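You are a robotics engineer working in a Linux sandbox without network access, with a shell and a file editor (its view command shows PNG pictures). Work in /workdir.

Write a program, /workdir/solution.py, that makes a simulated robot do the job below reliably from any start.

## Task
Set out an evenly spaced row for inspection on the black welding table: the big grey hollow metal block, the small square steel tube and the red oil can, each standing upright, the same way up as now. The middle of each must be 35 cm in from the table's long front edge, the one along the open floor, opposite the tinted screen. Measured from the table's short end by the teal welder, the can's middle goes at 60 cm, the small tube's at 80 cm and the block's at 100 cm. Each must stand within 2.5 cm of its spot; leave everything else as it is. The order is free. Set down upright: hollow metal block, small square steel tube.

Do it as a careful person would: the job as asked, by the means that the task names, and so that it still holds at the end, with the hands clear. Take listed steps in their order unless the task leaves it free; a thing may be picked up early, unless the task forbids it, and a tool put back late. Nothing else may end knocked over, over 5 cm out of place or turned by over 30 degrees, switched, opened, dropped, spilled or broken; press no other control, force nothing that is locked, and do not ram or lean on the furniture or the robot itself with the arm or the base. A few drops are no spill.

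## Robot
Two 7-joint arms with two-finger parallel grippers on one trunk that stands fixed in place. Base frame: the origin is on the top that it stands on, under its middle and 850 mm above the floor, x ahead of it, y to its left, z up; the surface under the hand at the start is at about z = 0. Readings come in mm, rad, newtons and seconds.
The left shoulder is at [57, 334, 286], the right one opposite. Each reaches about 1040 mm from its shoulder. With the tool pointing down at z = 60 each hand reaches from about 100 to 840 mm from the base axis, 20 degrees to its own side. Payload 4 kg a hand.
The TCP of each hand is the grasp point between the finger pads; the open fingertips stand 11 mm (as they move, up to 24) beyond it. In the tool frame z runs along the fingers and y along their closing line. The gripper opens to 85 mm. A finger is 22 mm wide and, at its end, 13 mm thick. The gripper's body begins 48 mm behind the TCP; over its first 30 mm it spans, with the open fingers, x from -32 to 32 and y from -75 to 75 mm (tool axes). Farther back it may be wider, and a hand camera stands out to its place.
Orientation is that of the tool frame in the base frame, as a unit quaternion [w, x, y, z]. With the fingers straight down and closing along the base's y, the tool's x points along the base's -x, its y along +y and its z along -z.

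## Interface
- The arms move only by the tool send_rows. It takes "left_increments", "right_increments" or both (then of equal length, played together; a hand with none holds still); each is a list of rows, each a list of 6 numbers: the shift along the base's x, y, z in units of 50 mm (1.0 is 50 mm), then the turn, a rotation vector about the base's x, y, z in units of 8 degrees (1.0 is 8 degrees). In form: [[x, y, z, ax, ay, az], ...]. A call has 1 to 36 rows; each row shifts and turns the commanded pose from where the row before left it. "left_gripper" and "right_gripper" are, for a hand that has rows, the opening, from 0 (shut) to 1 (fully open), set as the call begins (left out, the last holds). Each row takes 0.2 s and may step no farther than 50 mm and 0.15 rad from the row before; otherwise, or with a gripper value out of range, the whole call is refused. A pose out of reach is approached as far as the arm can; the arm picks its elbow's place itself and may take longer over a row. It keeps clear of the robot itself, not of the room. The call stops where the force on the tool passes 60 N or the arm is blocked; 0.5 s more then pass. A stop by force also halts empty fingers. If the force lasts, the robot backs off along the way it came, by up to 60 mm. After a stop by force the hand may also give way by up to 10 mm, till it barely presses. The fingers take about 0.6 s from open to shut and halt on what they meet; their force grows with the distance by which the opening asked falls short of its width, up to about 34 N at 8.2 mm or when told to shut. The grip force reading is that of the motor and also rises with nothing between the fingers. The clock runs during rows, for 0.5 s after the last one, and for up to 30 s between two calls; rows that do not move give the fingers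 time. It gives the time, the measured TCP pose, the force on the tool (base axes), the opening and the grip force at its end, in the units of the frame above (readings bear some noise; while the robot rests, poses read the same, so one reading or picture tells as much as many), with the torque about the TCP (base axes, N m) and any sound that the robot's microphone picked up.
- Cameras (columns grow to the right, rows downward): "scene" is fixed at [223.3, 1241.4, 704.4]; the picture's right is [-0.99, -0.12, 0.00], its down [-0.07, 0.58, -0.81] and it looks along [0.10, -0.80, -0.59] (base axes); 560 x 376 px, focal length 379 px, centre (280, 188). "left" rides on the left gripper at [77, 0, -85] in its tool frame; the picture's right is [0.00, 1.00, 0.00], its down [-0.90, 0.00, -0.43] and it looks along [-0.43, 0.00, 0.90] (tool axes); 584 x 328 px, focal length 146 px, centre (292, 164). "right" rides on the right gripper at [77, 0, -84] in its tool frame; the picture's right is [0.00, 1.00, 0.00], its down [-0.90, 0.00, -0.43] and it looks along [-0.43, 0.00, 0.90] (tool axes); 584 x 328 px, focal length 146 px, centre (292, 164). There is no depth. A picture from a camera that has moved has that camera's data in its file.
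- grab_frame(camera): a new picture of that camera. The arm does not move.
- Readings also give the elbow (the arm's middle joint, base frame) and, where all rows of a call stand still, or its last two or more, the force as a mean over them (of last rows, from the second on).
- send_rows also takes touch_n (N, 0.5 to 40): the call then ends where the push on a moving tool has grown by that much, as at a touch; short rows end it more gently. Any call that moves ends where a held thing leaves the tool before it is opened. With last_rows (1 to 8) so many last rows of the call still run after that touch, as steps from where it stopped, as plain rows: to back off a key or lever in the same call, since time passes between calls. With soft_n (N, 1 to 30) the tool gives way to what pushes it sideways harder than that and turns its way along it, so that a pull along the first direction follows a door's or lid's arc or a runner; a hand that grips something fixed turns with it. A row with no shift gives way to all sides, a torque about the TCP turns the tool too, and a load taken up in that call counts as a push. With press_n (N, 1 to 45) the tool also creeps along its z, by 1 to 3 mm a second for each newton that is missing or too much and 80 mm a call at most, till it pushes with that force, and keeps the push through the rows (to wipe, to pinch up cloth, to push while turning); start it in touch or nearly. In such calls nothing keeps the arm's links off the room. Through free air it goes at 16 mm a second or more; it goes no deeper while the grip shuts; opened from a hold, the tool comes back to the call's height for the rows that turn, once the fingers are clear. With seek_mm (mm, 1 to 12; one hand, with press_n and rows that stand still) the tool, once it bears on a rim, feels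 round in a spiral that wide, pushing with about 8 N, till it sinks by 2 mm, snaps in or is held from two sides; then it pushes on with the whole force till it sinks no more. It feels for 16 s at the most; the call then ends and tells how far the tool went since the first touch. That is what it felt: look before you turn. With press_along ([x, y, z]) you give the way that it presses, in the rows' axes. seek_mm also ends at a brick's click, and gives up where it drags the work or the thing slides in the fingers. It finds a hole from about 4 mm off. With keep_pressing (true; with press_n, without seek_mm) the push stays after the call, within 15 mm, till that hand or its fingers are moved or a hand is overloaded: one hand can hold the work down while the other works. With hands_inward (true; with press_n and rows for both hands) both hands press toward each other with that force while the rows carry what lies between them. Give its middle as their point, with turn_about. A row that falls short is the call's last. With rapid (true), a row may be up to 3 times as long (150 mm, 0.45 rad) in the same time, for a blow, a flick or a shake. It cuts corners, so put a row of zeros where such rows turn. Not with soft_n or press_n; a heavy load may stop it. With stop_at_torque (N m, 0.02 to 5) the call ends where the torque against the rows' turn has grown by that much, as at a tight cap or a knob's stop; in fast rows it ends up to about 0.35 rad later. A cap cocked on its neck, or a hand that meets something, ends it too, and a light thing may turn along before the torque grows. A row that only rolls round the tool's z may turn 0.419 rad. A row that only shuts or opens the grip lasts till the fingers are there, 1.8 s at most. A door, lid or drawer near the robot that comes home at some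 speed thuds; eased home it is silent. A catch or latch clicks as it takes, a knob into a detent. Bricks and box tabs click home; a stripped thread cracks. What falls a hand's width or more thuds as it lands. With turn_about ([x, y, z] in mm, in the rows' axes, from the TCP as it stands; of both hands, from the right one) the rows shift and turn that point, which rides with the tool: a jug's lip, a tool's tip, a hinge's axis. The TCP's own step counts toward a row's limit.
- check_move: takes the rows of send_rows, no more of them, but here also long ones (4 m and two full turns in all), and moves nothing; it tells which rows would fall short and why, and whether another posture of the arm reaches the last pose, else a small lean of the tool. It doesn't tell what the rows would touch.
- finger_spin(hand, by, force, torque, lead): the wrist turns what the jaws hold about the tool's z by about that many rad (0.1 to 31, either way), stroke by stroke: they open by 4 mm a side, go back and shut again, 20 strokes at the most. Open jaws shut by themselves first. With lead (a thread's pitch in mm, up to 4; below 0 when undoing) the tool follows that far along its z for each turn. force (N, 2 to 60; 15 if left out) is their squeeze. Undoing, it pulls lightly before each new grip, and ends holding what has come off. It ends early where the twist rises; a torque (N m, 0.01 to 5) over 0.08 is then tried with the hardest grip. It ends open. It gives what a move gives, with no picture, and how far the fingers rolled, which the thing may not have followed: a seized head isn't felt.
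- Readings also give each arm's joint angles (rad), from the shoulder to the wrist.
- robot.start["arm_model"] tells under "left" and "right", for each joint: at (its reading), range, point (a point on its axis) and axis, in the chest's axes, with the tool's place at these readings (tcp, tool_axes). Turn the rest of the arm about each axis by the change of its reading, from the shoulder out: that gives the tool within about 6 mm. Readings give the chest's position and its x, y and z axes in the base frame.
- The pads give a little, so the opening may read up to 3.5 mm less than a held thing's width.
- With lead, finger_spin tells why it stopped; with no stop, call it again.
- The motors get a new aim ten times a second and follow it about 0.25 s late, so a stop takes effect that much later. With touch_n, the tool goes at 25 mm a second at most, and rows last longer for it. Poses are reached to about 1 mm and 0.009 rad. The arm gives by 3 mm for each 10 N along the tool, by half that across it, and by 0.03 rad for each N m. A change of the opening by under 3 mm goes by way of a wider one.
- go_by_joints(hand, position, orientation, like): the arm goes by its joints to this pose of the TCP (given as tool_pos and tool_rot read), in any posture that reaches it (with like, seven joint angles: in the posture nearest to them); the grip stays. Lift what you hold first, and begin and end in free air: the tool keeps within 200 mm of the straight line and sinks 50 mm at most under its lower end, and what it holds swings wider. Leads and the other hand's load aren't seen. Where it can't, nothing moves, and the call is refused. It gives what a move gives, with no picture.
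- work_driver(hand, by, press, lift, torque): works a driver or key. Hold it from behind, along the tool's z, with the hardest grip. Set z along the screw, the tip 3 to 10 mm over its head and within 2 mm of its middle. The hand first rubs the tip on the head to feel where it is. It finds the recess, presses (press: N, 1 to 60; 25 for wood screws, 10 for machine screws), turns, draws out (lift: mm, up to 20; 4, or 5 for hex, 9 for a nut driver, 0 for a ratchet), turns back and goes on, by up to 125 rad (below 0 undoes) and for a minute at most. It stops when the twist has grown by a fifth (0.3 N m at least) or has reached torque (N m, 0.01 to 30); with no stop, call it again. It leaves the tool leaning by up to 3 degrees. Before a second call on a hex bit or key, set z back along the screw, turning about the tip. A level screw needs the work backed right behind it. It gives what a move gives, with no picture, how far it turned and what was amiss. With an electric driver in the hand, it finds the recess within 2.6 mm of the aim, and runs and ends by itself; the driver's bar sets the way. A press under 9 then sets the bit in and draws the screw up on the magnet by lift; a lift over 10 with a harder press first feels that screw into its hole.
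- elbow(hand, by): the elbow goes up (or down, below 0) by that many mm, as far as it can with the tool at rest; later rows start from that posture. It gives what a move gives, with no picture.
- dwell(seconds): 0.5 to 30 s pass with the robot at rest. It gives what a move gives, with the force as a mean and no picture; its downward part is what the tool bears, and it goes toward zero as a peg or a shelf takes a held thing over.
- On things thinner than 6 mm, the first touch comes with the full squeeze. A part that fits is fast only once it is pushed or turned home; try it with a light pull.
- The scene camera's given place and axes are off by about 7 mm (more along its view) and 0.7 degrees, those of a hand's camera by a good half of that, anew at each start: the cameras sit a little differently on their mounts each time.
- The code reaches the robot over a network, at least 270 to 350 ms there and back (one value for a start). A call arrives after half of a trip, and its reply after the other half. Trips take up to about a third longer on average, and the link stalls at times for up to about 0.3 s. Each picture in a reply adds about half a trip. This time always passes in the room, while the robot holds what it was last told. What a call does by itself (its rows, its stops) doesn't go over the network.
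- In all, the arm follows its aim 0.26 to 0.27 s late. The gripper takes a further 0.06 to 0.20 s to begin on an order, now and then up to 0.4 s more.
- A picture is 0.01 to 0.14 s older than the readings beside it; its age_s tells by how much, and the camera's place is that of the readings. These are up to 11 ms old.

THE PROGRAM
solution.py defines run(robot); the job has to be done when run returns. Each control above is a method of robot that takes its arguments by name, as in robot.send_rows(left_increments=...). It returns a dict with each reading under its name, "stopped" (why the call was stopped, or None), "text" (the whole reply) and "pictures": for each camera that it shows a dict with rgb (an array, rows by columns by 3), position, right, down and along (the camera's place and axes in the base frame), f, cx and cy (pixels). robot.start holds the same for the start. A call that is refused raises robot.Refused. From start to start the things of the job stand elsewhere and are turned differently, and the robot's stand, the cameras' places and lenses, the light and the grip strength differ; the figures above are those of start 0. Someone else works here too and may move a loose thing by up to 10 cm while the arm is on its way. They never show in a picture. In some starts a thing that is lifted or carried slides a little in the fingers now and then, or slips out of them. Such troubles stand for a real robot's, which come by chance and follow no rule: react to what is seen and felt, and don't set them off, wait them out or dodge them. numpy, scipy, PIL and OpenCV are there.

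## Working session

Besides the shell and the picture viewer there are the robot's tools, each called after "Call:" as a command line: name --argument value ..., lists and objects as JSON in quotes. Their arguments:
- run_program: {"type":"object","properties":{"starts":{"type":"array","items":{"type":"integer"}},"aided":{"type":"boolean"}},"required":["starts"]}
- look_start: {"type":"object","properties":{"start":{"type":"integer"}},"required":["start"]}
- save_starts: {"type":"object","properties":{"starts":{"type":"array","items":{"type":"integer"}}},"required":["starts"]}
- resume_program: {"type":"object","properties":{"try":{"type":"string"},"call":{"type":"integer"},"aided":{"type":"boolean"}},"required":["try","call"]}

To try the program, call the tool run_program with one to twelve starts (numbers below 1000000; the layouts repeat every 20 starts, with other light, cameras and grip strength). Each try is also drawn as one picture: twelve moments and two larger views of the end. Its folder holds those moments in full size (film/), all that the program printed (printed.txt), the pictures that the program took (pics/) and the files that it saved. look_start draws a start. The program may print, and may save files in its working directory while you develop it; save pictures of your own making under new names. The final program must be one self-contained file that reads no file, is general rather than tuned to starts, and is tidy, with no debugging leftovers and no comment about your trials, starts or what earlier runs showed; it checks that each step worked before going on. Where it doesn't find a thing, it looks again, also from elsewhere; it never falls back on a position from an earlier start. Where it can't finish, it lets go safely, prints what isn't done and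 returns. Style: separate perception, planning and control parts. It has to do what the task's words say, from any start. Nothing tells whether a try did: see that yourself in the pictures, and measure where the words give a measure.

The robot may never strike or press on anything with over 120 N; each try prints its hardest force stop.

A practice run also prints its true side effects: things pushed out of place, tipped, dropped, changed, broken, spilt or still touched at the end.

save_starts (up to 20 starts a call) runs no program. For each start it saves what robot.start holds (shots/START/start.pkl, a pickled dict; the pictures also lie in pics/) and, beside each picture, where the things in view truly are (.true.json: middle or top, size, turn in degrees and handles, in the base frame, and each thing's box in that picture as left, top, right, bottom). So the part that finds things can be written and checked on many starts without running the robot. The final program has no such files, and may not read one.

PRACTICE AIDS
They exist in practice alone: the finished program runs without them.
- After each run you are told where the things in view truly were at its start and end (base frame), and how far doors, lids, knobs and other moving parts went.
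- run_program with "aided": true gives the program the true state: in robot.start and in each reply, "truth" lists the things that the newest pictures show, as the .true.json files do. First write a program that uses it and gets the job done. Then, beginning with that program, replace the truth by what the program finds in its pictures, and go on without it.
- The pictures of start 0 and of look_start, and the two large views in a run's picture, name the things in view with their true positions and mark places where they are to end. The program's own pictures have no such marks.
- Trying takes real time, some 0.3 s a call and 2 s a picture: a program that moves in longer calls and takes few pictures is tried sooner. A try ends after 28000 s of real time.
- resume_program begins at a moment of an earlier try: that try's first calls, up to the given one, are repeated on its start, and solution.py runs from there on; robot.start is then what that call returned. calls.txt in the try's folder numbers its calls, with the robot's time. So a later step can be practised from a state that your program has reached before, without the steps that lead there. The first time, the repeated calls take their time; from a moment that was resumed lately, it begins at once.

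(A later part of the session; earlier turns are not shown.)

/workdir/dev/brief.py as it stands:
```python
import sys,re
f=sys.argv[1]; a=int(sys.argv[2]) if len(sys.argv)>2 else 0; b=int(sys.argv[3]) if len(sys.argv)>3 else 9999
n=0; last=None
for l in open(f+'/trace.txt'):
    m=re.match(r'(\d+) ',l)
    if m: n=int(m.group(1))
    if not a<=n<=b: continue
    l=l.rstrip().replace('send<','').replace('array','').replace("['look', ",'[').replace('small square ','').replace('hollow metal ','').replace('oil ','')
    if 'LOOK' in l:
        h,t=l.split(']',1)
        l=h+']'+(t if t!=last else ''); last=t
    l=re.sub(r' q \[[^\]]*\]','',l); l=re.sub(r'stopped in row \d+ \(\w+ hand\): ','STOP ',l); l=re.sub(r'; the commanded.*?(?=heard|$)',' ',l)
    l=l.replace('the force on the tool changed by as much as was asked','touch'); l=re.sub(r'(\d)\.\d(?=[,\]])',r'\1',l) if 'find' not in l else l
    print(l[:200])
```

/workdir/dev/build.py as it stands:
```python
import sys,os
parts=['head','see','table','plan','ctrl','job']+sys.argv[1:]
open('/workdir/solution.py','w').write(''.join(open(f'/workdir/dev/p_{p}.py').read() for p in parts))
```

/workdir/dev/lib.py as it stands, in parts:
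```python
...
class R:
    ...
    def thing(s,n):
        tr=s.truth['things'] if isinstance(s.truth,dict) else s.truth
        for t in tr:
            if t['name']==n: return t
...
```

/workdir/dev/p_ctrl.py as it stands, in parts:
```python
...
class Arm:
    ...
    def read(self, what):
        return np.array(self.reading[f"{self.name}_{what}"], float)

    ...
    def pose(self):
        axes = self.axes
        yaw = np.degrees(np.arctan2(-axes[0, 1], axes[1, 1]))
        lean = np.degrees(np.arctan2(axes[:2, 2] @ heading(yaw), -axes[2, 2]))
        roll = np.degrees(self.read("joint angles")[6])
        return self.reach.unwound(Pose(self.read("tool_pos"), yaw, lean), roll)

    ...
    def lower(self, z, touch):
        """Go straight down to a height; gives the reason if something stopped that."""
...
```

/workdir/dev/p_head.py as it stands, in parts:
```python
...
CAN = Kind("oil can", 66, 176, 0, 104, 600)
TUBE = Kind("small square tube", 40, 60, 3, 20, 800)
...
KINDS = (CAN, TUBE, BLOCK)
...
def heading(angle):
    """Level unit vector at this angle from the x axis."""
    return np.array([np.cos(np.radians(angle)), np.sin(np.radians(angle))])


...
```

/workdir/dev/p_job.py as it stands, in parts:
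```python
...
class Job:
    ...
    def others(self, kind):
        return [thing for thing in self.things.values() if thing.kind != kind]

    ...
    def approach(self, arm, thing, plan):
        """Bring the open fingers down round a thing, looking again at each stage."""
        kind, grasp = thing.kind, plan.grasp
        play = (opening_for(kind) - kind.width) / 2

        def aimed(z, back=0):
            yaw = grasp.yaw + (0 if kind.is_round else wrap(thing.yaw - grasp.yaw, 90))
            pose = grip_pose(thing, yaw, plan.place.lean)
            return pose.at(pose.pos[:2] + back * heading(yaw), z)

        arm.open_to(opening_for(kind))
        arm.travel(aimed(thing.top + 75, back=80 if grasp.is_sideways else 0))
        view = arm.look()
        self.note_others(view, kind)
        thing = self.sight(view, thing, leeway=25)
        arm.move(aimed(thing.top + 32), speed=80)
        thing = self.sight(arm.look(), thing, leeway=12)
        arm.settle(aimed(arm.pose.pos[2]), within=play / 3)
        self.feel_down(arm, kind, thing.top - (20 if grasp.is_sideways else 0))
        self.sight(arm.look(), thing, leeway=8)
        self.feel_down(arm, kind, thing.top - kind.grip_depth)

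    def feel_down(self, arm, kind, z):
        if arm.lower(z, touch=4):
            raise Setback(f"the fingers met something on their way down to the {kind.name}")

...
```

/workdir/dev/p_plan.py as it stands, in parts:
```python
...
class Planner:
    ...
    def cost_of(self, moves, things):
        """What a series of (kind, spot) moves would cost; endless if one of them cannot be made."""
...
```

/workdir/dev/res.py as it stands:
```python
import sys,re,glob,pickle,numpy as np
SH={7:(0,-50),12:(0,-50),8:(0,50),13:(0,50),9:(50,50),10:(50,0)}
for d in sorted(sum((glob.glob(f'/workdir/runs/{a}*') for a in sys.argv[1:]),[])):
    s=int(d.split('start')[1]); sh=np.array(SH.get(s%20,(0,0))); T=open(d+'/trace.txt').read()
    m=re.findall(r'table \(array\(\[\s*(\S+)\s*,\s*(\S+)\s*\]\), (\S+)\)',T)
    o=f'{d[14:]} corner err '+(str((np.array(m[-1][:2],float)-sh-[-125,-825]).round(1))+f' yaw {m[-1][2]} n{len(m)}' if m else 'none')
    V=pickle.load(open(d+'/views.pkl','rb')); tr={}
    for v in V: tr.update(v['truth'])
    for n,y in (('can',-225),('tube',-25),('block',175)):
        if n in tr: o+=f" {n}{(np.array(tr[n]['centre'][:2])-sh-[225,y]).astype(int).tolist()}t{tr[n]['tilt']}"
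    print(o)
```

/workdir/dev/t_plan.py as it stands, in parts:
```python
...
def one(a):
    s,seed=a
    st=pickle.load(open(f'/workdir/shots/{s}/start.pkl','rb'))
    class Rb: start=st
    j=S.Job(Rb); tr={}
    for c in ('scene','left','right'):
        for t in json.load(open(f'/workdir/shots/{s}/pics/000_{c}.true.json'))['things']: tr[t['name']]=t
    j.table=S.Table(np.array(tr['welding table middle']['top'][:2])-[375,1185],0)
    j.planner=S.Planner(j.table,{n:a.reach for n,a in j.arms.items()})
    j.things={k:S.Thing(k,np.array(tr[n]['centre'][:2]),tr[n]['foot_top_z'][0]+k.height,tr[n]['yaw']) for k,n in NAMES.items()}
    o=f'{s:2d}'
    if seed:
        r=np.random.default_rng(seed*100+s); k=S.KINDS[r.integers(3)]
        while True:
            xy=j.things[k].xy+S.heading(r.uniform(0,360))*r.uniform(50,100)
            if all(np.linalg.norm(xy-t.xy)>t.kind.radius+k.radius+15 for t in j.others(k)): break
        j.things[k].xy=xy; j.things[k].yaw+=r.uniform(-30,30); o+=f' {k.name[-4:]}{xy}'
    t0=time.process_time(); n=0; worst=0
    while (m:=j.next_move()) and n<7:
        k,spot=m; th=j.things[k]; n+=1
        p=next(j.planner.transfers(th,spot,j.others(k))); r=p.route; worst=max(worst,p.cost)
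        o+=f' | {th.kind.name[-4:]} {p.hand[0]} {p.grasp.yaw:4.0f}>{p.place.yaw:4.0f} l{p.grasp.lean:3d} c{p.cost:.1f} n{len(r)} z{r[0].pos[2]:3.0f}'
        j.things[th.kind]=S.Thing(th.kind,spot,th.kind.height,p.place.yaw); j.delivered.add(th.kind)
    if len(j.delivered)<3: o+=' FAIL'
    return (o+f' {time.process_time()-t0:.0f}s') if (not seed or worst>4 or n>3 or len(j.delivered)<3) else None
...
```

Call:
run_program --starts '[1,2,4,5,9,11,14,18]' --aided true

```text
start 1: the program ran to its end; ended at 406 s after 168 calls; force stops 0; side effects: none; picture: runs/012_start1/film.png
truly, at the start (base frame, mm): hollow metal block middle [543.0, 241.0, 56.0], turned -90.0 degrees; welding table middle top [250.0, 360.0, 0.0], turned -90.0 degrees; small square tube middle [226.0, 85.0, 30.0], turned 71.0 degrees; penetrating oil can middle [389.0, -79.0, 81.0], turned -1.0 degrees; welding table tool side top [520.0, -440.0, 0.0], turned -90.0 degrees; lid middle [389.0, -79.0, 153.0], turned -1.0 degrees; gas nozzle middle [463.0, -178.0, 27.0], turned -30.0 degrees; steel base plate middle [544.0, 242.0, 4.0], turned -90.0 degrees; knurled fixture pin middle [500.0, 350.0, 9.0], turned -19.0 degrees; flat fixture stop middle [657.0, -142.0, 6.0], turned -84.0 degrees; flat fixture stop middle [500.0, 377.0, 6.0], turned -90.0 degrees; knurled fixture pin middle [650.0, 200.0, 9.0], turned 55.0 degrees; knurled fixture pin middle [500.0, 400.0, 9.0], turned -90.0 degrees; knurled fixture pin middle [650.0, 250.0, 9.0], turned -16.0 degrees; flat fixture stop middle [650.0, 227.0, 6.0], turned -90.0 degrees; knurled fixture pin middle [600.0, 350.0, 9.0], turned 18.0 degrees
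truly, at the end (base frame, mm): hollow metal block middle [225.0, 176.0, 48.0], turned -90.0 degrees; welding table middle top [250.0, 360.0, 0.0], turned -90.0 degrees; small square tube middle [226.0, -23.0, 30.0], turned 90.0 degrees; penetrating oil can middle [227.0, -224.0, 81.0], turned -21.0 degrees; welding table tool side top [520.0, -440.0, 0.0], turned -90.0 degrees; lid middle [227.0, -224.0, 153.0], turned -21.0 degrees; torch trigger middle [389.0, -485.0, 53.0], slid to -0.0 (shut 0.0, open 3.0); welding torch middle [499.0, -383.0, 27.0], turned -30.0 degrees; wire brush middle [210.0, -600.0, 20.0], turned -85.0 degrees; gas nozzle middle [463.0, -178.0, 27.0], turned -30.0 degrees
truly, parts that move: torch trigger slides from 0 (shut) to 3 (open) mm: -0 at the start, -0 to -0 on the way, -0 at the end; anti-spatter spray bottle trigger turns from 0 (shut) to 20 (open) degrees: -0 at the start, -0 to -0 on the way, -0 at the end
Looking again: the small square tube has been moved.
Looking again: EXPERIMENT drop -81 -27 -22.
Looking again: the hollow metal block slipped out.
Looking again: the small square tube slipped out.
Done: the oil can stands 1 mm from its spot.
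Done: the small square tube stands 1 mm from its spot.
Done: the hollow metal block stands 1 mm from its spot.

start 2: the program ran to its end; ended at 292 s after 116 calls; force stops 0; side effects: none; picture: runs/012_start2/film.png
truly, at the start (base frame, mm): hollow metal block middle [543.0, 241.0, 56.0], turned -90.0 degrees; welding table middle top [250.0, 360.0, 0.0], turned -90.0 degrees; small square tube middle [342.0, 55.0, 30.0], turned -173.0 degrees; penetrating oil can middle [337.0, -77.0, 81.0], turned 85.0 degrees; welding table tool side top [520.0, -440.0, 0.0], turned -90.0 degrees; lid middle [337.0, -77.0, 153.0], turned 85.0 degrees; knurled fixture pin middle [500.0, 350.0, 9.0], turned -19.0 degrees; knurled fixture pin middle [500.0, 400.0, 9.0], turned -90.0 degrees; knurled fixture pin middle [600.0, 350.0, 9.0], turned 18.0 degrees; flat fixture stop middle [500.0, 377.0, 6.0], turned -90.0 degrees; knurled fixture pin middle [600.0, 400.0, 9.0], turned -53.0 degrees; flat fixture stop middle [600.0, 377.0, 6.0], turned -90.0 degrees; steel base plate middle [544.0, 242.0, 4.0], turned -90.0 degrees; knurled fixture pin middle [650.0, 250.0, 9.0], turned -16.0 degrees; gas nozzle middle [463.0, -178.0, 27.0], turned -30.0 degrees; flat fixture stop middle [650.0, 227.0, 6.0], turned -90.0 degrees
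truly, at the end (base frame, mm): hollow metal block middle [223.0, 175.0, 48.0], turned -90.0 degrees; welding table middle top [250.0, 360.0, 0.0], turned -90.0 degrees; small square tube middle [224.0, -26.0, 30.0], turned -180.0 degrees; penetrating oil can middle [225.0, -225.0, 81.0], turned 55.0 degrees; welding table tool side top [520.0, -440.0, 0.0], turned -90.0 degrees; lid middle [225.0, -225.0, 153.0], turned 55.0 degrees; torch trigger middle [389.0, -485.0, 53.0], slid to -0.0 (shut 0.0, open 3.0); welding torch middle [499.0, -383.0, 27.0], turned -30.0 degrees; wire brush middle [210.0, -600.0, 20.0], turned -85.0 degrees; gas nozzle middle [463.0, -178.0, 27.0], turned -30.0 degrees
truly, parts that move: torch trigger slides from 0 (shut) to 3 (open) mm: -0 at the start, -0 to -0 on the way, -0 at the end; anti-spatter spray bottle trigger turns from 0 (shut) to 20 (open) degrees: -0 at the start, -0 to -0 on the way, -0 at the end
Looking again: EXPERIMENT drop -106 -11 36.
Looking again: the hollow metal block has been moved.
Done: the oil can stands 3 mm from its spot.
Done: the small square tube stands 2 mm from its spot.
Done: the hollow metal block stands 2 mm from its spot.

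start 4: the program ran to its end; ended at 304 s after 126 calls; force stops 0; side effects: none; picture: runs/012_start4/film.png
truly, at the start (base frame, mm): hollow metal block middle [542.0, 241.0, 56.0], turned -90.0 degrees; welding table middle top [250.0, 360.0, 0.0], turned -90.0 degrees; small square tube middle [326.0, 57.0, 30.0], turned 125.0 degrees; penetrating oil can middle [412.0, -82.0, 81.0], turned 180.0 degrees; welding table tool side top [520.0, -440.0, 0.0], turned -90.0 degrees; lid middle [412.0, -82.0, 153.0], turned 180.0 degrees; steel base plate middle [544.0, 242.0, 4.0], turned -90.0 degrees; knurled fixture pin middle [500.0, 350.0, 9.0], turned -19.0 degrees; flat fixture stop middle [500.0, 378.0, 6.0], turned -90.0 degrees; knurled fixture pin middle [500.0, 400.0, 9.0], turned -90.0 degrees; knurled fixture pin middle [600.0, 350.0, 9.0], turned 18.0 degrees; gas nozzle middle [463.0, -178.0, 27.0], turned -30.0 degrees; knurled fixture pin middle [650.0, 250.0, 9.0], turned -16.0 degrees; knurled fixture pin middle [650.0, 200.0, 9.0], turned 55.0 degrees; flat fixture stop middle [650.0, 228.0, 6.0], turned -90.0 degrees; flat fixture stop middle [600.0, 378.0, 6.0], turned -90.0 degrees
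truly, at the end (base frame, mm): hollow metal block middle [227.0, 176.0, 48.0], turned -90.0 degrees; welding table middle top [250.0, 360.0, 0.0], turned -90.0 degrees; small square tube middle [224.0, -24.0, 30.0], turned 90.0 degrees; penetrating oil can middle [226.0, -224.0, 81.0], turned 162.0 degrees; welding table tool side top [520.0, -440.0, 0.0], turned -90.0 degrees; lid middle [226.0, -224.0, 153.0], turned 162.0 degrees; torch trigger middle [389.0, -485.0, 53.0], slid to -0.0 (shut 0.0, open 3.0); welding torch middle [499.0, -383.0, 27.0], turned -30.0 degrees; wire brush middle [210.0, -600.0, 20.0], turned -85.0 degrees; gas nozzle middle [463.0, -178.0, 27.0], turned -30.0 degrees
truly, parts that move: torch trigger slides from 0 (shut) to 3 (open) mm: -0 at the start, -0 to -0 on the way, -0 at the end
Looking again: the left arm was stopped: stopped in row 7 (left hand): the held thing left the tool; the commanded pose is now the measured one.
Looking again: EXPERIMENT drop -99 -30 22.
Done: the oil can stands 1 mm from its spot.
Done: the small square tube stands 1 mm from its spot.
Done: the hollow metal block stands 3 mm from its spot.

start 5: the program ran to its end; ended at 340 s after 136 calls; force stops 0; side effects: none; picture: runs/012_start5/film.png
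truly, at the start (base frame, mm): hollow metal block middle [543.0, 241.0, 56.0], turned -90.0 degrees; welding table middle top [250.0, 360.0, 0.0], turned -90.0 degrees; small square tube middle [277.0, 47.0, 30.0], turned -140.0 degrees; penetrating oil can middle [200.0, -146.0, 81.0], turned -96.0 degrees; welding table tool side top [520.0, -440.0, 0.0], turned -90.0 degrees; gas nozzle middle [463.0, -178.0, 27.0], turned -30.0 degrees; knurled fixture pin middle [600.0, 400.0, 9.0], turned -53.0 degrees; knurled fixture pin middle [600.0, 350.0, 9.0], turned 18.0 degrees; flat fixture stop middle [600.0, 377.0, 6.0], turned -90.0 degrees; knurled fixture pin middle [500.0, 400.0, 9.0], turned -90.0 degrees; knurled fixture pin middle [500.0, 350.0, 9.0], turned -19.0 degrees; flat fixture stop middle [500.0, 377.0, 6.0], turned -90.0 degrees; lid middle [200.0, -146.0, 153.0], turned -96.0 degrees; knurled fixture pin middle [650.0, 250.0, 9.0], turned -16.0 degrees; steel base plate middle [544.0, 242.0, 4.0], turned -90.0 degrees; flat fixture stop middle [650.0, 227.0, 6.0], turned -90.0 degrees
truly, at the end (base frame, mm): hollow metal block middle [223.0, 177.0, 48.0], turned -90.0 degrees; welding table middle top [250.0, 360.0, 0.0], turned -90.0 degrees; small square tube middle [223.0, -26.0, 30.0], turned -180.0 degrees; penetrating oil can middle [223.0, -228.0, 81.0], turned -81.0 degrees; welding table tool side top [520.0, -440.0, 0.0], turned -90.0 degrees; lid middle [223.0, -228.0, 153.0], turned -81.0 degrees; torch trigger middle [389.0, -485.0, 53.0], slid to -0.0 (shut 0.0, open 3.0); welding torch middle [499.0, -383.0, 27.0], turned -30.0 degrees; wire brush middle [210.0, -600.0, 20.0], turned -85.0 degrees; gas nozzle middle [463.0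, -178.0, 27.0], turned -30.0 degrees
truly, parts that move: torch trigger slides from 0 (shut) to 3 (open) mm: -0 at the start, -0 to -0 on the way, -0 at the end
Looking again: EXPERIMENT drop -98 -15 -39.
Looking again: the fingers met something on their way down to the hollow metal block.
Looking again: the fingers met something on their way down to the hollow metal block.
Done: the oil can stands 6 mm from its spot.
Done: the small square tube stands 3 mm from its spot.
Done: the hollow metal block stands 2 mm from its spot.

start 9: the program ran to its end; ended at 351 s after 143 calls; force stops 0; side effects: none; picture: runs/012_start9/film.png
truly, at the start (base frame, mm): hollow metal block middle [593.0, 291.0, 56.0], turned -90.0 degrees; welding table middle top [300.0, 410.0, 0.0], turned -90.0 degrees; small square tube middle [402.0, 71.0, 30.0], turned -91.0 degrees; penetrating oil can middle [380.0, -60.0, 81.0], turned -90.0 degrees; welding table tool side top [570.0, -390.0, 0.0], turned -90.0 degrees; lid middle [380.0, -60.0, 153.0], turned -90.0 degrees; knurled fixture pin middle [550.0, 400.0, 9.0], turned -19.0 degrees; knurled fixture pin middle [550.0, 450.0, 9.0], turned -90.0 degrees; flat fixture stop middle [550.0, 427.0, 6.0], turned -90.0 degrees; knurled fixture pin middle [650.0, 400.0, 9.0], turned 18.0 degrees; knurled fixture pin middle [650.0, 450.0, 9.0], turned -53.0 degrees; flat fixture stop middle [650.0, 427.0, 6.0], turned -90.0 degrees; steel base plate middle [594.0, 292.0, 4.0], turned -90.0 degrees; knurled fixture pin middle [700.0, 300.0, 9.0], turned -16.0 degrees; flat fixture stop middle [700.0, 277.0, 6.0], turned -90.0 degrees; knurled fixture pin middle [700.0, 250.0, 9.0], turned 55.0 degrees
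truly, at the end (base frame, mm): hollow metal block middle [277.0, 225.0, 48.0], turned -90.0 degrees; welding table middle top [300.0, 410.0, 0.0], turned -90.0 degrees; small square tube middle [276.0, 25.0, 30.0], turned -90.0 degrees; penetrating oil can middle [275.0, -177.0, 81.0], turned -101.0 degrees; welding table tool side top [570.0, -390.0, 0.0], turned -90.0 degrees; lid middle [275.0, -177.0, 153.0], turned -101.0 degrees; torch trigger middle [439.0, -435.0, 53.0], slid to -0.0 (shut 0.0, open 3.0); wire brush middle [260.0, -550.0, 20.0], turned -85.0 degrees; gas nozzle middle [513.0, -128.0, 27.0], turned -30.0 degrees; welding torch middle [549.0, -333.0, 27.0], turned -30.0 degrees
truly, parts that move: torch trigger slides from 0 (shut) to 3 (open) mm: -0 at the start, -0 to -0 on the way, -0 at the end; anti-spatter spray bottle trigger turns from 0 (shut) to 20 (open) degrees: -0 at the start, -0 to -0 on the way, -0 at the end
Looking again: the small square tube has been moved.
Looking again: the hollow metal block slipped out.
Looking again: the left arm was stopped: stopped in row 8 (left hand): the held thing left the tool; the commanded pose is now the measured one.
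Done: the oil can stands 3 mm from its spot.
Done: the small square tube stands 0 mm from its spot.
Done: the hollow metal block stands 1 mm from its spot.

start 11: the program ran to its end; ended at 276 s after 107 calls; force stops 0; side effects: none; picture: runs/012_start11/film.png
truly, at the start (base frame, mm): hollow metal block middle [543.0, 241.0, 56.0], turned -90.0 degrees; welding table middle top [250.0, 360.0, 0.0], turned -90.0 degrees; small square tube middle [361.0, 126.0, 30.0], turned 155.0 degrees; penetrating oil can middle [501.0, -71.0, 81.0], turned -178.0 degrees; welding table tool side top [520.0, -440.0, 0.0], turned -90.0 degrees; lid middle [501.0, -71.0, 153.0], turned -178.0 degrees; gas nozzle middle [463.0, -178.0, 27.0], turned -30.0 degrees; steel base plate middle [544.0, 242.0, 4.0], turned -90.0 degrees; knurled fixture pin middle [500.0, 350.0, 9.0], turned -19.0 degrees; flat fixture stop middle [500.0, 377.0, 6.0], turned -90.0 degrees; knurled fixture pin middle [500.0, 400.0, 9.0], turned -90.0 degrees; knurled fixture pin middle [600.0, 350.0, 9.0], turned 18.0 degrees; knurled fixture pin middle [650.0, 200.0, 9.0], turned 55.0 degrees; knurled fixture pin middle [650.0, 250.0, 9.0], turned -16.0 degrees; flat fixture stop middle [650.0, 227.0, 6.0], turned -90.0 degrees; flat fixture stop middle [600.0, 377.0, 6.0], turned -90.0 degrees
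truly, at the end (base frame, mm): hollow metal block middle [229.0, 177.0, 48.0], turned -90.0 degrees; welding table middle top [250.0, 360.0, 0.0], turned -90.0 degrees; small square tube middle [225.0, -26.0, 30.0], turned -180.0 degrees; penetrating oil can middle [224.0, -224.0, 81.0], turned 154.0 degrees; welding table tool side top [520.0, -440.0, 0.0], turned -90.0 degrees; lid middle [224.0, -224.0, 153.0], turned 154.0 degrees; torch trigger middle [389.0, -485.0, 53.0], slid to -0.0 (shut 0.0, open 3.0); welding torch middle [499.0, -383.0, 27.0], turned -30.0 degrees; wire brush middle [210.0, -600.0, 20.0], turned -85.0 degrees; gas nozzle middle [463.0, -178.0, 27.0], turned -30.0 degrees
truly, parts that move: torch trigger slides from 0 (shut) to 3 (open) mm: -0 at the start, -0 to -0 on the way, -0 at the end; anti-spatter spray bottle trigger turns from 0 (shut) to 20 (open) degrees: -0 at the start, -0 to -0 on the way, -0 at the end
Looking again: EXPERIMENT drop -93 -7 12.
Done: the oil can stands 2 mm from its spot.
Done: the small square tube stands 2 mm from its spot.
Done: the hollow metal block stands 5 mm from its spot.

start 14: the program ran to its end; ended at 272 s after 108 calls; force stops 0; side effects: none; picture: runs/012_start14/film.png
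truly, at the start (base frame, mm): hollow metal block middle [543.0, 241.0, 56.0], turned -90.0 degrees; welding table middle top [250.0, 360.0, 0.0], turned -90.0 degrees; small square tube middle [299.0, 11.0, 30.0], turned 58.0 degrees; penetrating oil can middle [362.0, -77.0, 81.0], turned 89.0 degrees; welding table tool side top [520.0, -440.0, 0.0], turned -90.0 degrees; lid middle [362.0, -77.0, 153.0], turned 89.0 degrees; gas nozzle middle [463.0, -178.0, 27.0], turned -30.0 degrees; steel base plate middle [544.0, 242.0, 4.0], turned -90.0 degrees; knurled fixture pin middle [500.0, 350.0, 9.0], turned -19.0 degrees; flat fixture stop middle [500.0, 377.0, 6.0], turned -90.0 degrees; knurled fixture pin middle [500.0, 400.0, 9.0], turned -90.0 degrees; knurled fixture pin middle [650.0, 200.0, 9.0], turned 55.0 degrees; knurled fixture pin middle [650.0, 250.0, 9.0], turned -16.0 degrees; knurled fixture pin middle [600.0, 350.0, 9.0], turned 18.0 degrees; flat fixture stop middle [650.0, 227.0, 6.0], turned -90.0 degrees; welding torch middle [499.0, -383.0, 27.0], turned -30.0 degrees
truly, at the end (base frame, mm): hollow metal block middle [226.0, 177.0, 48.0], turned -90.0 degrees; welding table middle top [250.0, 360.0, 0.0], turned -90.0 degrees; small square tube middle [226.0, -23.0, 30.0], turned 1.0 degrees; penetrating oil can middle [224.0, -226.0, 81.0], turned 76.0 degrees; welding table tool side top [520.0, -440.0, 0.0], turned -90.0 degrees; lid middle [224.0, -226.0, 153.0], turned 76.0 degrees; torch trigger middle [389.0, -485.0, 53.0], slid to -0.0 (shut 0.0, open 3.0); welding torch middle [499.0, -383.0, 27.0], turned -30.0 degrees; wire brush middle [210.0, -600.0, 20.0], turned -85.0 degrees; gas nozzle middle [463.0, -178.0,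 27.0], turned -30.0 degrees
truly, parts that move: torch trigger slides from 0 (shut) to 3 (open) mm: -0 at the start, -0 to -0 on the way, -0 at the end; anti-spatter spray bottle trigger turns from 0 (shut) to 20 (open) degrees: -0 at the start, -0 to -0 on the way, -0 at the end
Looking again: EXPERIMENT drop -102 -28 -22.
Done: the oil can stands 3 mm from its spot.
Done: the small square tube stands 1 mm from its spot.
Done: the hollow metal block stands 2 mm from its spot.

start 18: the program ran to its end; ended at 300 s after 110 calls; force stops 0; side effects: none; picture: runs/012_start18/film.png
truly, at the start (base frame, mm): hollow metal block middle [543.0, 241.0, 56.0], turned -90.0 degrees; welding table middle top [250.0, 360.0, 0.0], turned -90.0 degrees; small square tube middle [315.0, 4.0, 30.0], turned 170.0 degrees; penetrating oil can middle [330.0, -110.0, 81.0], turned -90.0 degrees; welding table tool side top [520.0, -440.0, 0.0], turned -90.0 degrees; lid middle [330.0, -110.0, 153.0], turned -90.0 degrees; gas nozzle middle [463.0, -178.0, 27.0], turned -30.0 degrees; flat fixture stop middle [657.0, -142.0, 6.0], turned -84.0 degrees; steel base plate middle [544.0, 242.0, 4.0], turned -90.0 degrees; welding torch middle [499.0, -383.0, 27.0], turned -30.0 degrees; knurled fixture pin middle [500.0, 350.0, 9.0], turned -19.0 degrees; knurled fixture pin middle [650.0, 200.0, 9.0], turned 55.0 degrees; knurled fixture pin middle [650.0, 250.0, 9.0], turned -16.0 degrees; flat fixture stop middle [650.0, 227.0, 6.0], turned -90.0 degrees; flat fixture stop middle [500.0, 377.0, 6.0], turned -90.0 degrees; torch trigger middle [389.0, -485.0, 53.0], slid to -0.0 (shut 0.0, open 3.0)
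truly, at the end (base frame, mm): hollow metal block middle [227.0, 178.0, 48.0], turned -90.0 degrees; welding table middle top [250.0, 360.0, 0.0], turned -90.0 degrees; small square tube middle [225.0, -22.0, 30.0], turned -180.0 degrees; penetrating oil can middle [228.0, -223.0, 81.0], turned -90.0 degrees; welding table tool side top [520.0, -440.0, 0.0], turned -90.0 degrees; lid middle [228.0, -223.0, 153.0], turned -90.0 degrees; torch trigger middle [389.0, -485.0, 53.0], slid to -0.0 (shut 0.0, open 3.0); welding torch middle [499.0, -383.0, 27.0], turned -30.0 degrees; wire brush middle [210.0, -600.0, 20.0], turned -85.0 degrees; gas nozzle middle [463.0, -178.0, 27.0], turned -30.0 degrees
truly, parts that move: torch trigger slides from 0 (shut) to 3 (open) mm: -0 at the start, -0 to -0 on the way, -0 at the end; anti-spatter spray bottle trigger turns from 0 (shut) to 20 (open) degrees: -0 at the start, -0 to -0 on the way, -0 at the end
Looking again: EXPERIMENT drop -82 -15 28.
Done: the oil can stands 2 mm from its spot.
Done: the small square tube stands 2 mm from its spot.
Done: the hollow metal block stands 2 mm from its spot.
```

```bash
cd /workdir && for r in 1 2 4 5 11 14 18; do echo == $r; grep -A12 "EXPERIMENT" runs/012_start$r/trace.txt | grep -E "LOOK|find holl" | tail -2 | sed -E 's/tube\[[^ ]* [^ ]* [^ ]*|can\[[^ ]* [^ ]* [^ ]*//g' | cut -c1-200; done; n=$(grep -A1 EXPERIMENT runs/012_start5/trace.txt | tail -1 | cut -d' ' -f1); python3 dev/brief.py runs/012_start5 $n $((n+45)) | grep -v "find tube\|find can"
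```

```text
== 1
     find hollow metal block 130 (array([441.4, 217.8]), 102.9, 68.2, 0.17, array([-7.3, -0.6]))
62 LOOK left ['look', 'approach'] block[447, 220, 54]y-112t8  
== 2
90 LOOK right ['look', 'approach'] block[361, 279, 48]y-47t0  
     find hollow metal block 130 (array([359.6, 277.3]), 95.9, 43.6, 0.39)
== 4
     find hollow metal block 130 (array([430.8, 207.6]), 102.0, 22.0, 0.31, array([-5.6, -0.5]))
92 LOOK right ['look', 'approach'] block[437, 209, 54]y-68t6  
== 5
91 LOOK left ['look', 'approach'] block[442, 220, 54]y-128t6  
     find hollow metal block 130 (array([436.4, 217.9]), 103.8, 51.7, 0.3, array([-5.8, -0.7]))
== 11
69 LOOK right ['look', 'approach'] block[439, 235, 54]y-75t7  
     find hollow metal block 130 (array([432.3, 233.7]), 100.8, 14.8, 0.36, array([-6.9, -0.2]))
== 14
70 LOOK left ['look', 'approach'] block[423, 219, 53]y-118t5  
     find hollow metal block 130 (array([420.4, 219.1]), 102.4, 61.5, 0.18, array([-5. , -0.1]))
== 18
71 LOOK left ['look', 'approach'] block[442, 238, 54]y-53t7  
73 LOOK left ['look', 'approach'] block[442, 238, 54]y-53t7  
84 208.5 l move<rise [443, 220, 279] y50 l20 op 85.2 0.1 Fz 0.0
85 213.9 l take_posture<choose_transfer<transfer [382, 60, 299] y140 l-0 op 85.2 0.0 Fz 0.1
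86 CHECK every row is in reach
87 216.8 l move<travel [435, 219, 240] y141 l14 op 85.2 0.1 Fz 0.8
88 218.8 l move<travel [434, 218, 179] y141 l13 op 85.2 0.0 Fz -0.1
89 LOOK left ['approach'] block[442, 220, 54]y-128t6 tube[223, -26, 30]y-180t0 can[223, -228, 81]y-81t0
     find block 130 (([436.7, 217.9]), 104.4, 51.7, 0.27, ([-6.4, -0.7]))
90 224.0 l move<approach [434, 217, 136] y142 l15 op 85.2 0.1 Fz -0.1
91 LOOK left ['approach']
     find block 130 (([436.4, 217.9]), 103.8, 51.7, 0.3, ([-5.8, -0.7]))
92 228.5 l move<settle [437, 219, 137] y142 l16 op 85.2 0.1 Fz -0.4
93 230.2 l move<settle [436, 216, 136] y142 l17 op 85.2 0.1 Fz 0.3
94 231.8 l move<settle [436, 217, 135] y142 l16 op 85.2 0.0 Fz 0.2
95 234.3 l lower<feel_down [436, 218, 104] y142 l16 op 85.2 0.1 Fz 0.5
96 LOOK left ['approach']
     find block 130 (([436.5, 217.6]), 104.1, 51.7, 0.19, ([-5.7, -0.5]))
97 238.9 l lower<feel_down [436, 219, 93] y142 l16 op 85.2 0.1 Fz 0.0 STOP touch 
98 241.7 l move<rise [436, 217, 240] y142 l16 op 85.2 0.0 Fz 0.5
##### Looking again: the fingers met something on their way down to the block.
99 244.4 l move<rise [436, 217, 279] y142 l16 op 85.2 0.0 Fz 0.2
100 246.4 l take_posture<choose_transfer<transfer [381, 59, 300] y140 l-0 op 85.2 0.0 Fz 0.5
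101 CHECK every row is in reach
102 249.3 l move<travel [437, 219, 239] y142 l16 op 85.2 0.0 Fz 1.0
103 251.3 l move<travel [436, 216, 179] y142 l16 op 85.2 0.2 Fz 0.4
104 LOOK left ['approach']
     find block 130 (([436.3, 217.8]), 103.8, 51.5, 0.23, ([-6., -1.]))
105 256.8 l move<approach [436, 218, 136] y142 l16 op 85.2 0.1 Fz 1.0
106 LOOK left ['approach']
     find block 130 (([436.2, 217.5]), 104.1, 51.3, 0.3, ([-5.8, -0.6]))
107 261.7 l lower<feel_down [436, 218, 103] y142 l16 op 85.2 0.1 Fz -0.1
108 LOOK left ['approach']
     find block 130 (([436.3, 217.4]), 104.1, 51.2, 0.19, ([-5.7, -0.7]))
109 266.9 l lower<feel_down [437, 218, 87] y142 l16 op 85.2 0.0 Fz 0.0 STOP touch 
110 269.7 l move<rise [436, 217, 241] y142 l16 op 85.2 0.0 Fz 1.2
##### Looking again: the fingers met something on their way down to the block.
111 273.9 l move<travel [390, 600, 328] y90 l0 op 85.2 0.0 Fz 0.1
112 281.8 r take_posture<choose_transfer<transfer [381, -59, 300] y-140 l0 op 85.2 0.0 Fz 0.3
113 CHECK every row is in reach
114 285.3 r move<travel [436, 217, 239] y-129 l-14 op 85.2 0.0 Fz -0.6
115 287.3 r move<travel [437, 217, 178] y-129 l-14 op 85.2 0.0 Fz 0.0
116 LOOK right ['approach'] block[442, 219, 54]y-129t6 tube[223, -26, 30]y-180t0 can[223, -228, 81]y-81t0
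     find block 130 (([436.1, 218.6]), 102.3, 50.4, 0.29, ([-6.8, -0.2]))
117 291.9 r move<approach [435, 218, 134] y-129 l-14 op 85.2 0.0 Fz 0.2
118 LOOK right ['approach']
     find block 130 (([436. , 218.7]), 102.3, 50.9, 0.29, ([-6.6, -0.2]))
119 297.0 r lower<feel_down [435, 217, 102] y-129 l-14 op 85.2 0.0 Fz 0.5
120 LOOK right ['approach']
     find block 130 (([436.2, 218.5]), 102.1, 51.0, 0.27, ([-6.3,  0.2]))
121 301.8 r lower<feel_down [436, 218, 80] y-129 l-14 op 85.2 0.2 Fz 0.0
122 303.3 r grip<transfer [435, 218, 80] y-129 l-14 op 81.9 19.8 Fz 1.4
123 305.4 r move<carry [435, 218, 124] y-130 l-14 op 79.9 19.3 Fz -8.4
124 309.4 r move<carry [222, 173, 119] y-90 l-10 op 79.9 19.6 Fz -8.2
125 312.6 r lower<set_down [223, 175, 78] y-90 l-10 op 79.9 20.1 Fz -8.6 STOP touch 
126 313.9 r lower<set_down [222, 175, 78] y-90 l-10 op 79.9 19.7 Fz -7.7 STOP touch 
127 315.2 r grip<open_to [223, 175, 78] y-90 l-10 op 85.2 0.0 Fz 0.0
128 318.1 r move<rise [223, 175, 239] y-90 l-10 op 85.2 0.0 Fz -0.5
129 LOOK right ['transfer'] block[223, 177, 48]y-90t0 tube[223, -26, 30]y-180t0 can[223, -228, 81]y-81t0
     find block 150 (([223.2, 176.3]), 96.5, 0.2, 0.41)
```

```bash
cd /workdir && grep -B7 -A1 -E "slipped out|left the tool" runs/012_start9/trace.txt runs/012_start4/trace.txt -h | sed -E 's/ q \[[^]]*\]//' | cut -c1-210; python3 dev/res.py 012
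```

```text
89 230.4 l send<lower<feel_down [589.6, 291.7, 83.2] y-180 l10 op 85.1 0.1 Fz -0.4 
90 231.6 l send<grip<transfer [589.7, 290.9, 83.7] y-180 l10 op 80.2 26.5 Fz 1.7 
91 233.7 l send<move<carry [590.9, 291.2, 128.9] y180 l10 op 70.1 2.1 Fz 0.2 
92 235.2 l send<grip<open_to [590.9, 291.6, 129.1] y-180 l10 op 85.1 0.0 Fz 0.1 
93 237.6 l send<move<rise [591.1, 290.9, 239.9] y-180 l10 op 85.1 0.0 Fz -0.7 
94 LOOK left ['look', 'transfer'] block[590, 296, 56]y-90t0 tube[276, 25, 30]y-90t0 can[275, -177, 81]y-101t0
     find hollow metal block 150 (array([589.1, 295.6]), 104.6, 0.1, 0.17)
##### Looking again: the hollow metal block slipped out.
95 242.1 l send<move<rise [590.4, 290.8, 280.6] y-180 l10 op 85.1 0.0 Fz 0.3 
--
104 260.7 l send<move<settle [588.9, 296.1, 139.1] y180 l10 op 85.1 0.0 Fz 0.7 
105 263.1 l send<lower<feel_down [590.2, 296.6, 104.8] y180 l10 op 85.1 0.1 Fz -0.5 
106 LOOK left ['look', 'approach'] block[590, 296, 56]y-90t0 tube[276, 25, 30]y-90t0 can[275, -177, 81]y-101t0
     find hollow metal block 130 (array([588. , 295.8]), 105.8, 0.2, 0.15)
107 267.2 l send<lower<feel_down [588.7, 295.9, 83.1] y180 l10 op 85.1 0.1 Fz 0.1 
108 268.6 l send<grip<transfer [589.0, 295.5, 83.6] y179 l10 op 80.0 26.6 Fz 0.2 
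109 270.9 l send<move<carry [587.9, 295.4, 128.8] y180 l10 op 80.0 26.6 Fz -8.1 
110 273.3 l send<move<carry [504.2, 277.4, 131.9] y180 l10 op 67.2 0.0 Fz 1.0 stopped in row 8 (left hand): the held thing left the tool; the commanded pose is now the measured one
111 274.6 l send<grip<open_to [504.5, 277.8, 130.8] y180 l10 op 85.4 0.1 Fz 0.7 
112 277.0 l send<move<rise [503.7, 279.1, 240.2] y180 l10 op 85.4 0.1 Fz 0.5 
113 LOOK left ['look', 'transfer'] block[522, 277, 56]y-91t0 tube[276, 25, 30]y-90t0 can[275, -177, 81]y-101t0
     find hollow metal block 150 (array([521.1, 276.7]), 104.9, -0.9, 0.14)
##### Looking again: the left arm was stopped: stopped in row 8 (left hand): the held thing left the tool; the commanded pose is now the measured one.
114 282.0 l send<move<rise [503.1, 278.9, 280.3] y180 l10 op 85.4 0.0 Fz 0.7 
--
     find small square tube 130 (array([325.6,  56.6]), 60.3, 34.9, 0.34)
33 84.1 l send<lower<feel_down [324.2, 58.9, 61.1] y-145 l0 op 64.2 0.0 Fz 0.2 
34 LOOK left ['look', 'approach'] block[542, 241, 56]y-90t0 tube[326, 57, 30]y125t0 can[412, -82, 81]y180t0
     find small square tube 130 (array([325.3,  56. ]), 60.0, 34.7, 0.35)
35 87.2 l send<lower<feel_down [324.0, 57.4, 39.4] y-145 l0 op 64.2 0.1 Fz 0.4 
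36 88.6 l send<grip<transfer [323.9, 57.5, 39.5] y-145 l0 op 39.8 35.7 Fz 0.8 
37 90.6 l send<move<carry [324.0, 58.0, 85.3] y-145 l0 op 39.8 35.8 Fz -1.9 
38 92.8 l send<move<carry [275.5, 14.4, 84.1] y-163 l-0 op 27.2 0.0 Fz 0.3 stopped in row 7 (left hand): the held thing left the tool; the commanded pose is now the measured one
39 94.2 l send<grip<open_to [275.6, 14.5, 84.1] y-163 l-0 op 64.4 0.0 Fz -0.1 
40 97.0 l send<move<rise [275.0, 15.0, 241.0] y-163 l-0 op 64.4 0.0 Fz 0.4 
41 98.2 l send<grip<open_to [275.0, 14.9, 240.9] y-163 l-0 op 85.0 0.0 Fz -0.4 
42 LOOK left ['look', 'transfer'] block[542, 241, 56]y-90t0 tube[324, 46, 30]y123t0 can[412, -82, 81]y180t0
     find small square tube 150 (array([324.4,  45.4]), 60.3, 33.4, 0.35)
##### Looking again: the left arm was stopped: stopped in row 7 (left hand): the held thing left the tool; the commanded pose is now the measured one.
43 106.3 l send<move<rise [275.4, 15.0, 279.2] y-163 l-0 op 85.0 0.1 Fz 0.2 
012_start1 corner err [1.4 0.3] yaw 0.07 n1 can[2, 1]t0 tube[1, 2]t0 block[0, 1]t0
012_start11 corner err [0.7 1.6] yaw 0.07 n1 can[-1, 1]t0 tube[0, -1]t0 block[4, 2]t0
012_start14 corner err [1.4 0.5] yaw 0.01 n1 can[-1, -1]t0 tube[1, 2]t0 block[1, 2]t0
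012_start18 corner err [2.3 0.3] yaw 0.18 n1 can[3, 2]t0 tube[0, 3]t0 block[2, 3]t0
012_start2 corner err [ 1.6 -1.2] yaw 0.18 n1 can[0, 0]t0 tube[-1, -1]t0 block[-2, 0]t0
012_start4 corner err [-0.7  0.5] yaw -0.04 n1 can[1, 1]t0 tube[-1, 1]t0 block[2, 1]t0
012_start5 corner err [ 0.8 -1.1] yaw 0.15 n1 can[-2, -3]t0 tube[-2, -1]t0 block[-2, 2]t0
012_start9 corner err [ 0.5 -0.7] yaw 0.09 n1 can[0, -2]t0 tube[1, 0]t0 block[2, 0]t0
```

```bash
cd /workdir && python3 - <<'EOF'
def sub(f,a,b):
    s=open(f).read(); assert s.count(a)==1,(f,a,s.count(a)); open(f,'w').write(s.replace(a,b))
J='dev/p_job.py'
sub(J,'''        self.feel_down(arm, kind, thing.top - kind.grip_depth)

    def feel_down(self, arm, kind, z):
        if arm.lower(z, touch=4):
''','''        self.feel_down(arm, kind, thing.top - kind.grip_depth, leeway=12)

    def feel_down(self, arm, kind, z, leeway=0):
        if arm.lower(z, touch=4) and arm.pose.pos[2] > z + leeway:
''')
EOF
python3 dev/build.py && nproc && cd dev && time python3 t_plan.py 1 2 3
```

```text
2multiprocessing.pool.RemoteTraceback: 
"""
Traceback (most recent call last):
  File "/workdir/dev/t_plan.py", line 28, in one
    o+=f' | {th.kind.name[-4:]} {p.hand[0]} {p.grasp.yaw:4.0f}>{p.place.yaw:4.0f} l{p.grasp.lean:3d} c{p.cost:.1f} n{len(r)} z{r[0].pos[2]:3.0f}'
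                                                                                   ^^^^^^^^^^^^^^^^^
ValueError: Unknown format code 'd' for object of type 'float'
"""

The above exception was the direct cause of the following exception:

Traceback (most recent call last):
  File "/workdir/dev/t_plan.py", line 34, in <module>
    for o in P.map(one,[(s,k) for k in seeds for s in range(20)]):
             ~~~~~^^^^^^^^^^^^^^^^^^^^^^^^^^^^^^^^^^^^^^^^^^^^^^^
ValueError: Unknown format code 'd' for object of type 'float'

real	0m22.484s
user	0m40.817s
sys	0m0.247s
```

```bash
cd /workdir/dev && sed -i 's/{p.grasp.lean:3d}/{p.grasp.lean:3.0f}/' t_plan.py && time python3 t_plan.py 1 2 3
```

```text
 7  can[ 289. -121.] |  can l   30>  45 l-80 c6.7 n2 z117 | tube l  202> 180 l  0 c0.1 n2 z 85 | lock l   90>  90 l 10 c0.7 n2 z127 8s
17  can[374. -43.] | tube r  -71> -90 l 10 c6.1 n2 z 85 | lock l   90>  90 l 20 c1.3 n2 z127 |  can l   60>  45 l-80 c0.1 n2 z117 6s
 2  can[252. -46.] |  can l  210> 165 l-80 c7.0 n2 z117 | tube l    7>   0 l  0 c0.0 n2 z 85 | lock l   90>  90 l 20 c1.3 n2 z127 11s
 7  can[ 269. -128.] |  can l   30>  45 l-80 c5.4 n2 z117 | tube l  202> 180 l  0 c0.1 n2 z 85 | lock l   90>  90 l 10 c0.7 n2 z127 8s
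14 tube[279. -74.] | tube r  -28> -90 l 20 c4.5 n2 z 85 | lock l   90>  90 l 20 c1.3 n2 z127 |  can l   60>  45 l-80 c0.1 n2 z117 7s
real	4m9.716s
user	8m8.118s
sys	0m0.431s
```

```bash
cd /workdir/dev && python3 - <<'EOF'
s=open('t_plan.py').read()
s=s.replace('''        r=np.random.default_rng(seed*100+s); k=S.KINDS[r.integers(3)]
        while True:
            xy=j.things[k].xy+S.heading(r.uniform(0,360))*r.uniform(50,100)
            if all(np.linalg.norm(xy-t.xy)>t.kind.radius+k.radius+15 for t in j.others(k)): break
''','''        r=np.random.default_rng(seed*100+s)
        for it in range(3000):
            k=S.KINDS[r.integers(3)]
            xy=j.things[k].xy+S.heading(r.uniform(0,360))*r.uniform(50,100)
            gap=min(np.linalg.norm(xy-t.xy)-t.kind.radius-k.radius for t in j.others(k))
            if (gap>15 if seed<10 else 3<gap<25): break
        else: return None
        o+=f' gap{gap:.0f}'
''')
open('t_plan.py','w').write(s)
EOF
time python3 t_plan.py 11 12
```

```text
 0 gap15  can[307. -18.] |  can l  210> 165 l-80 c9.1 n2 z117 | tube l  159> 180 l  0 c0.5 n2 z 85 | lock l   90>  90 l 20 c1.3 n2 z127 13s
 2 gap22 tube[308.   1.] | tube r -111> -75 l 20 c6.0 n2 z 85 | lock l   90>  90 l 20 c1.3 n2 z127 |  can l   60>  45 l-80 c1.5 n2 z117 5s
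 3 gap12 tube[278. -58.] | tube r  -27> -90 l 20 c5.0 n2 z 85 | lock l   90>  90 l 20 c1.3 n2 z127 |  can l   45>  45 l-80 c0.7 n2 z117 6s
 6 gap14  can[380.  19.] | tube r  -10> -90 l 20 c4.7 n2 z 85 |  can l   90>  45 l-80 c0.3 n2 z117 | lock l   90>  90 l 20 c1.3 n2 z127 6s
 7 gap10  can[361. -57.] | tube r  -68> -75 l 20 c4.3 n3 z 85 | lock l   90>  90 l 10 c0.7 n2 z127 |  can l   60>  45 l-80 c0.1 n2 z117 7s
14 gap4  can[360. -13.] | tube r  -32> -60 l 20 c5.7 n2 z 85 | lock l   90>  90 l 20 c1.3 n2 z127 |  can l   75>  45 l-80 c0.2 n2 z117 4s
17 gap19  can[277. -81.] |  can l  195> 165 l-80 c8.0 n2 z117 | tube l   19>   0 l  0 c0.1 n2 z 85 | lock l   90>  90 l 20 c1.3 n2 z127 6s
18 gap7  can[309. -64.] | tube r -100> -30 l 20 c6.0 n3 z 85 | lock l   90>  90 l 20 c1.3 n2 z127 |  can l   60>  45 l-80 c4.9 n2 z117 7s
 0 gap10 tube[330. -39.] | tube r -130> -90 l 20 c6.9 n2 z 85 | lock l   90>  90 l 20 c1.3 n2 z127 |  can l   45>  45 l-80 c0.7 n2 z117 5s
 2 gap20  can[327. -25.] |  can l  210> 165 l-80 c8.0 n2 z117 | tube l    7>   0 l  0 c0.0 n2 z 85 | lock l   90>  90 l 20 c1.3 n2 z127 10s
 3 gap22 tube[300. -32.] | tube r -107> -90 l 10 c5.0 n2 z 85 | lock l   90>  90 l 20 c1.3 n2 z127 |  can l   45>  45 l-80 c0.7 n2 z117 5s
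 4 gap22 tube[405.   1.] | tube r  -54> -90 l 10 c4.7 n2 z 85 | lock l   90>  90 l 20 c1.3 n2 z127 |  can l   60>  45 l-80 c0.2 n2 z117 6s
 6 gap23  can[341. -27.] | tube r -100> -30 l 10 c5.9 n3 z 85 | lock l   90>  90 l 20 c1.3 n2 z127 |  can l   45>  45 l-80 c1.5 n2 z117 5s
 7 gap7 tube[388. -67.] | tube r -148> -90 l 10 c7.2 n3 z 85 | lock l   90>  90 l 10 c0.7 n2 z127 |  can l   60>  45 l-80 c0.1 n2 z117 7s
 8 gap13  can[296. -12.] |  can l  210> 180 l-80 c4.3 n2 z117 | tube r -196>-180 l  0 c0.6 n2 z 85 | lock l   90> 165 l 20 c2.2 n2 z127 4s
14 gap8  can[369.  13.] | tube r  -32> -90 l 10 c6.5 n2 z 85 | lock l   90>  90 l 20 c1.3 n2 z127 |  can l   75>  45 l-80 c0.2 n2 z117 5s
17 gap18 tube[258. -76.] | tube r  -45> -90 l 20 c4.3 n2 z 85 | lock l   90>  90 l 20 c1.3 n2 z127 |  can l   45>  45 l-80 c0.7 n2 z117 7s
18 gap15  can[260. -49.] |  can l  210> 165 l-80 c7.9 n2 z117 | tube l   80>  90 l  0 c0.1 n2 z 85 | lock l   90>  90 l 20 c1.3 n2 z127 11s
real	1m26.241s
user	2m43.027s
sys	0m0.302s
```

```bash
cd /workdir/dev && python3 - <<'EOF'
s=open('t_plan.py').read()
s=s.replace('''    if seed:
        r=''','''    if seed>=100:
        d=np.array([(-50,0),(-50,50),(-50,-50),(50,-50),(0,100),(0,-100),(100,0),(100,100),(-80,0)][(seed+s)%9])+[-125,-825]-j.table.corner
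        j.table.corner=j.table.corner+d; o+=f' corner{j.table.corner}'
        for t in j.things.values(): t.xy=t.xy+d
    elif seed:
        r=''')
open('t_plan.py','w').write(s)
EOF
time python3 t_plan.py 100 101
```

```text
 0 corner[-175. -775.] | tube r -111> -90 l  0 c1.0 n2 z 85 | lock l   90> 120 l 20 c4.6 n2 z127 |  can l   45>  45 l-80 c0.5 n2 z117 8s
 9 corner[-175. -775.] | tube r  -91> -90 l  0 c0.9 n2 z 85 | lock l   90> 120 l 20 c4.6 n2 z127 |  can l   45>  45 l-80 c0.5 n2 z117 9s
18 corner[-175. -775.] | tube r -100> -90 l 10 c1.2 n2 z 85 | lock l   90> 120 l 20 c4.6 n2 z127 |  can l   45>  45 l-80 c0.5 n2 z117 10s
 8 corner[-175. -775.] | tube r -106> -90 l 10 c1.3 n2 z 85 | lock l   90> 120 l 20 c4.6 n2 z127 |  can l   45>  45 l-80 c0.5 n2 z117 8s
17 corner[-175. -775.] | tube r  -71> -90 l 10 c1.3 n2 z 85 | lock l   90> 120 l 20 c4.6 n2 z127 |  can l   45>  45 l-80 c0.5 n2 z117 9s
real	2m52.139s
user	5m31.779s
sys	0m0.277s
```

```bash
cd /workdir && cat > dev/p_exp.py <<'EOF'

# ---- experiment: first stand one thing close beside another ----
_next=Job.next_move
_done=[]
def _n2(self):
    if not _done and len(self.things)==3:
        r=np.random.default_rng(int(round(abs(self.robot.start['left_tool_pos'][0])*10)))
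        k=(TUBE,CAN)[r.integers(2)]; n=0
        for it in range(20000):
            xy=self.things[k].xy+heading(r.uniform(0,360))*r.uniform(30,120)
            gap=min(np.linalg.norm(xy-t.xy)-t.kind.radius-k.radius for t in self.others(k))
            if 20<gap<24:
                n+=1
                if self.planner.cost_of([(k,xy)],self.things)<14:
                    if k in self.delivered or self.tries[k]>2: break
                    print('EXPERIMENT',k.name,xy,gap); _done.append(1); return k,xy
                if n>25: break
        _done.append(1)
    return _next(self)
Job.next_move=_n2
EOF
python3 dev/build.py exp debug
```

```text
(no output)
```

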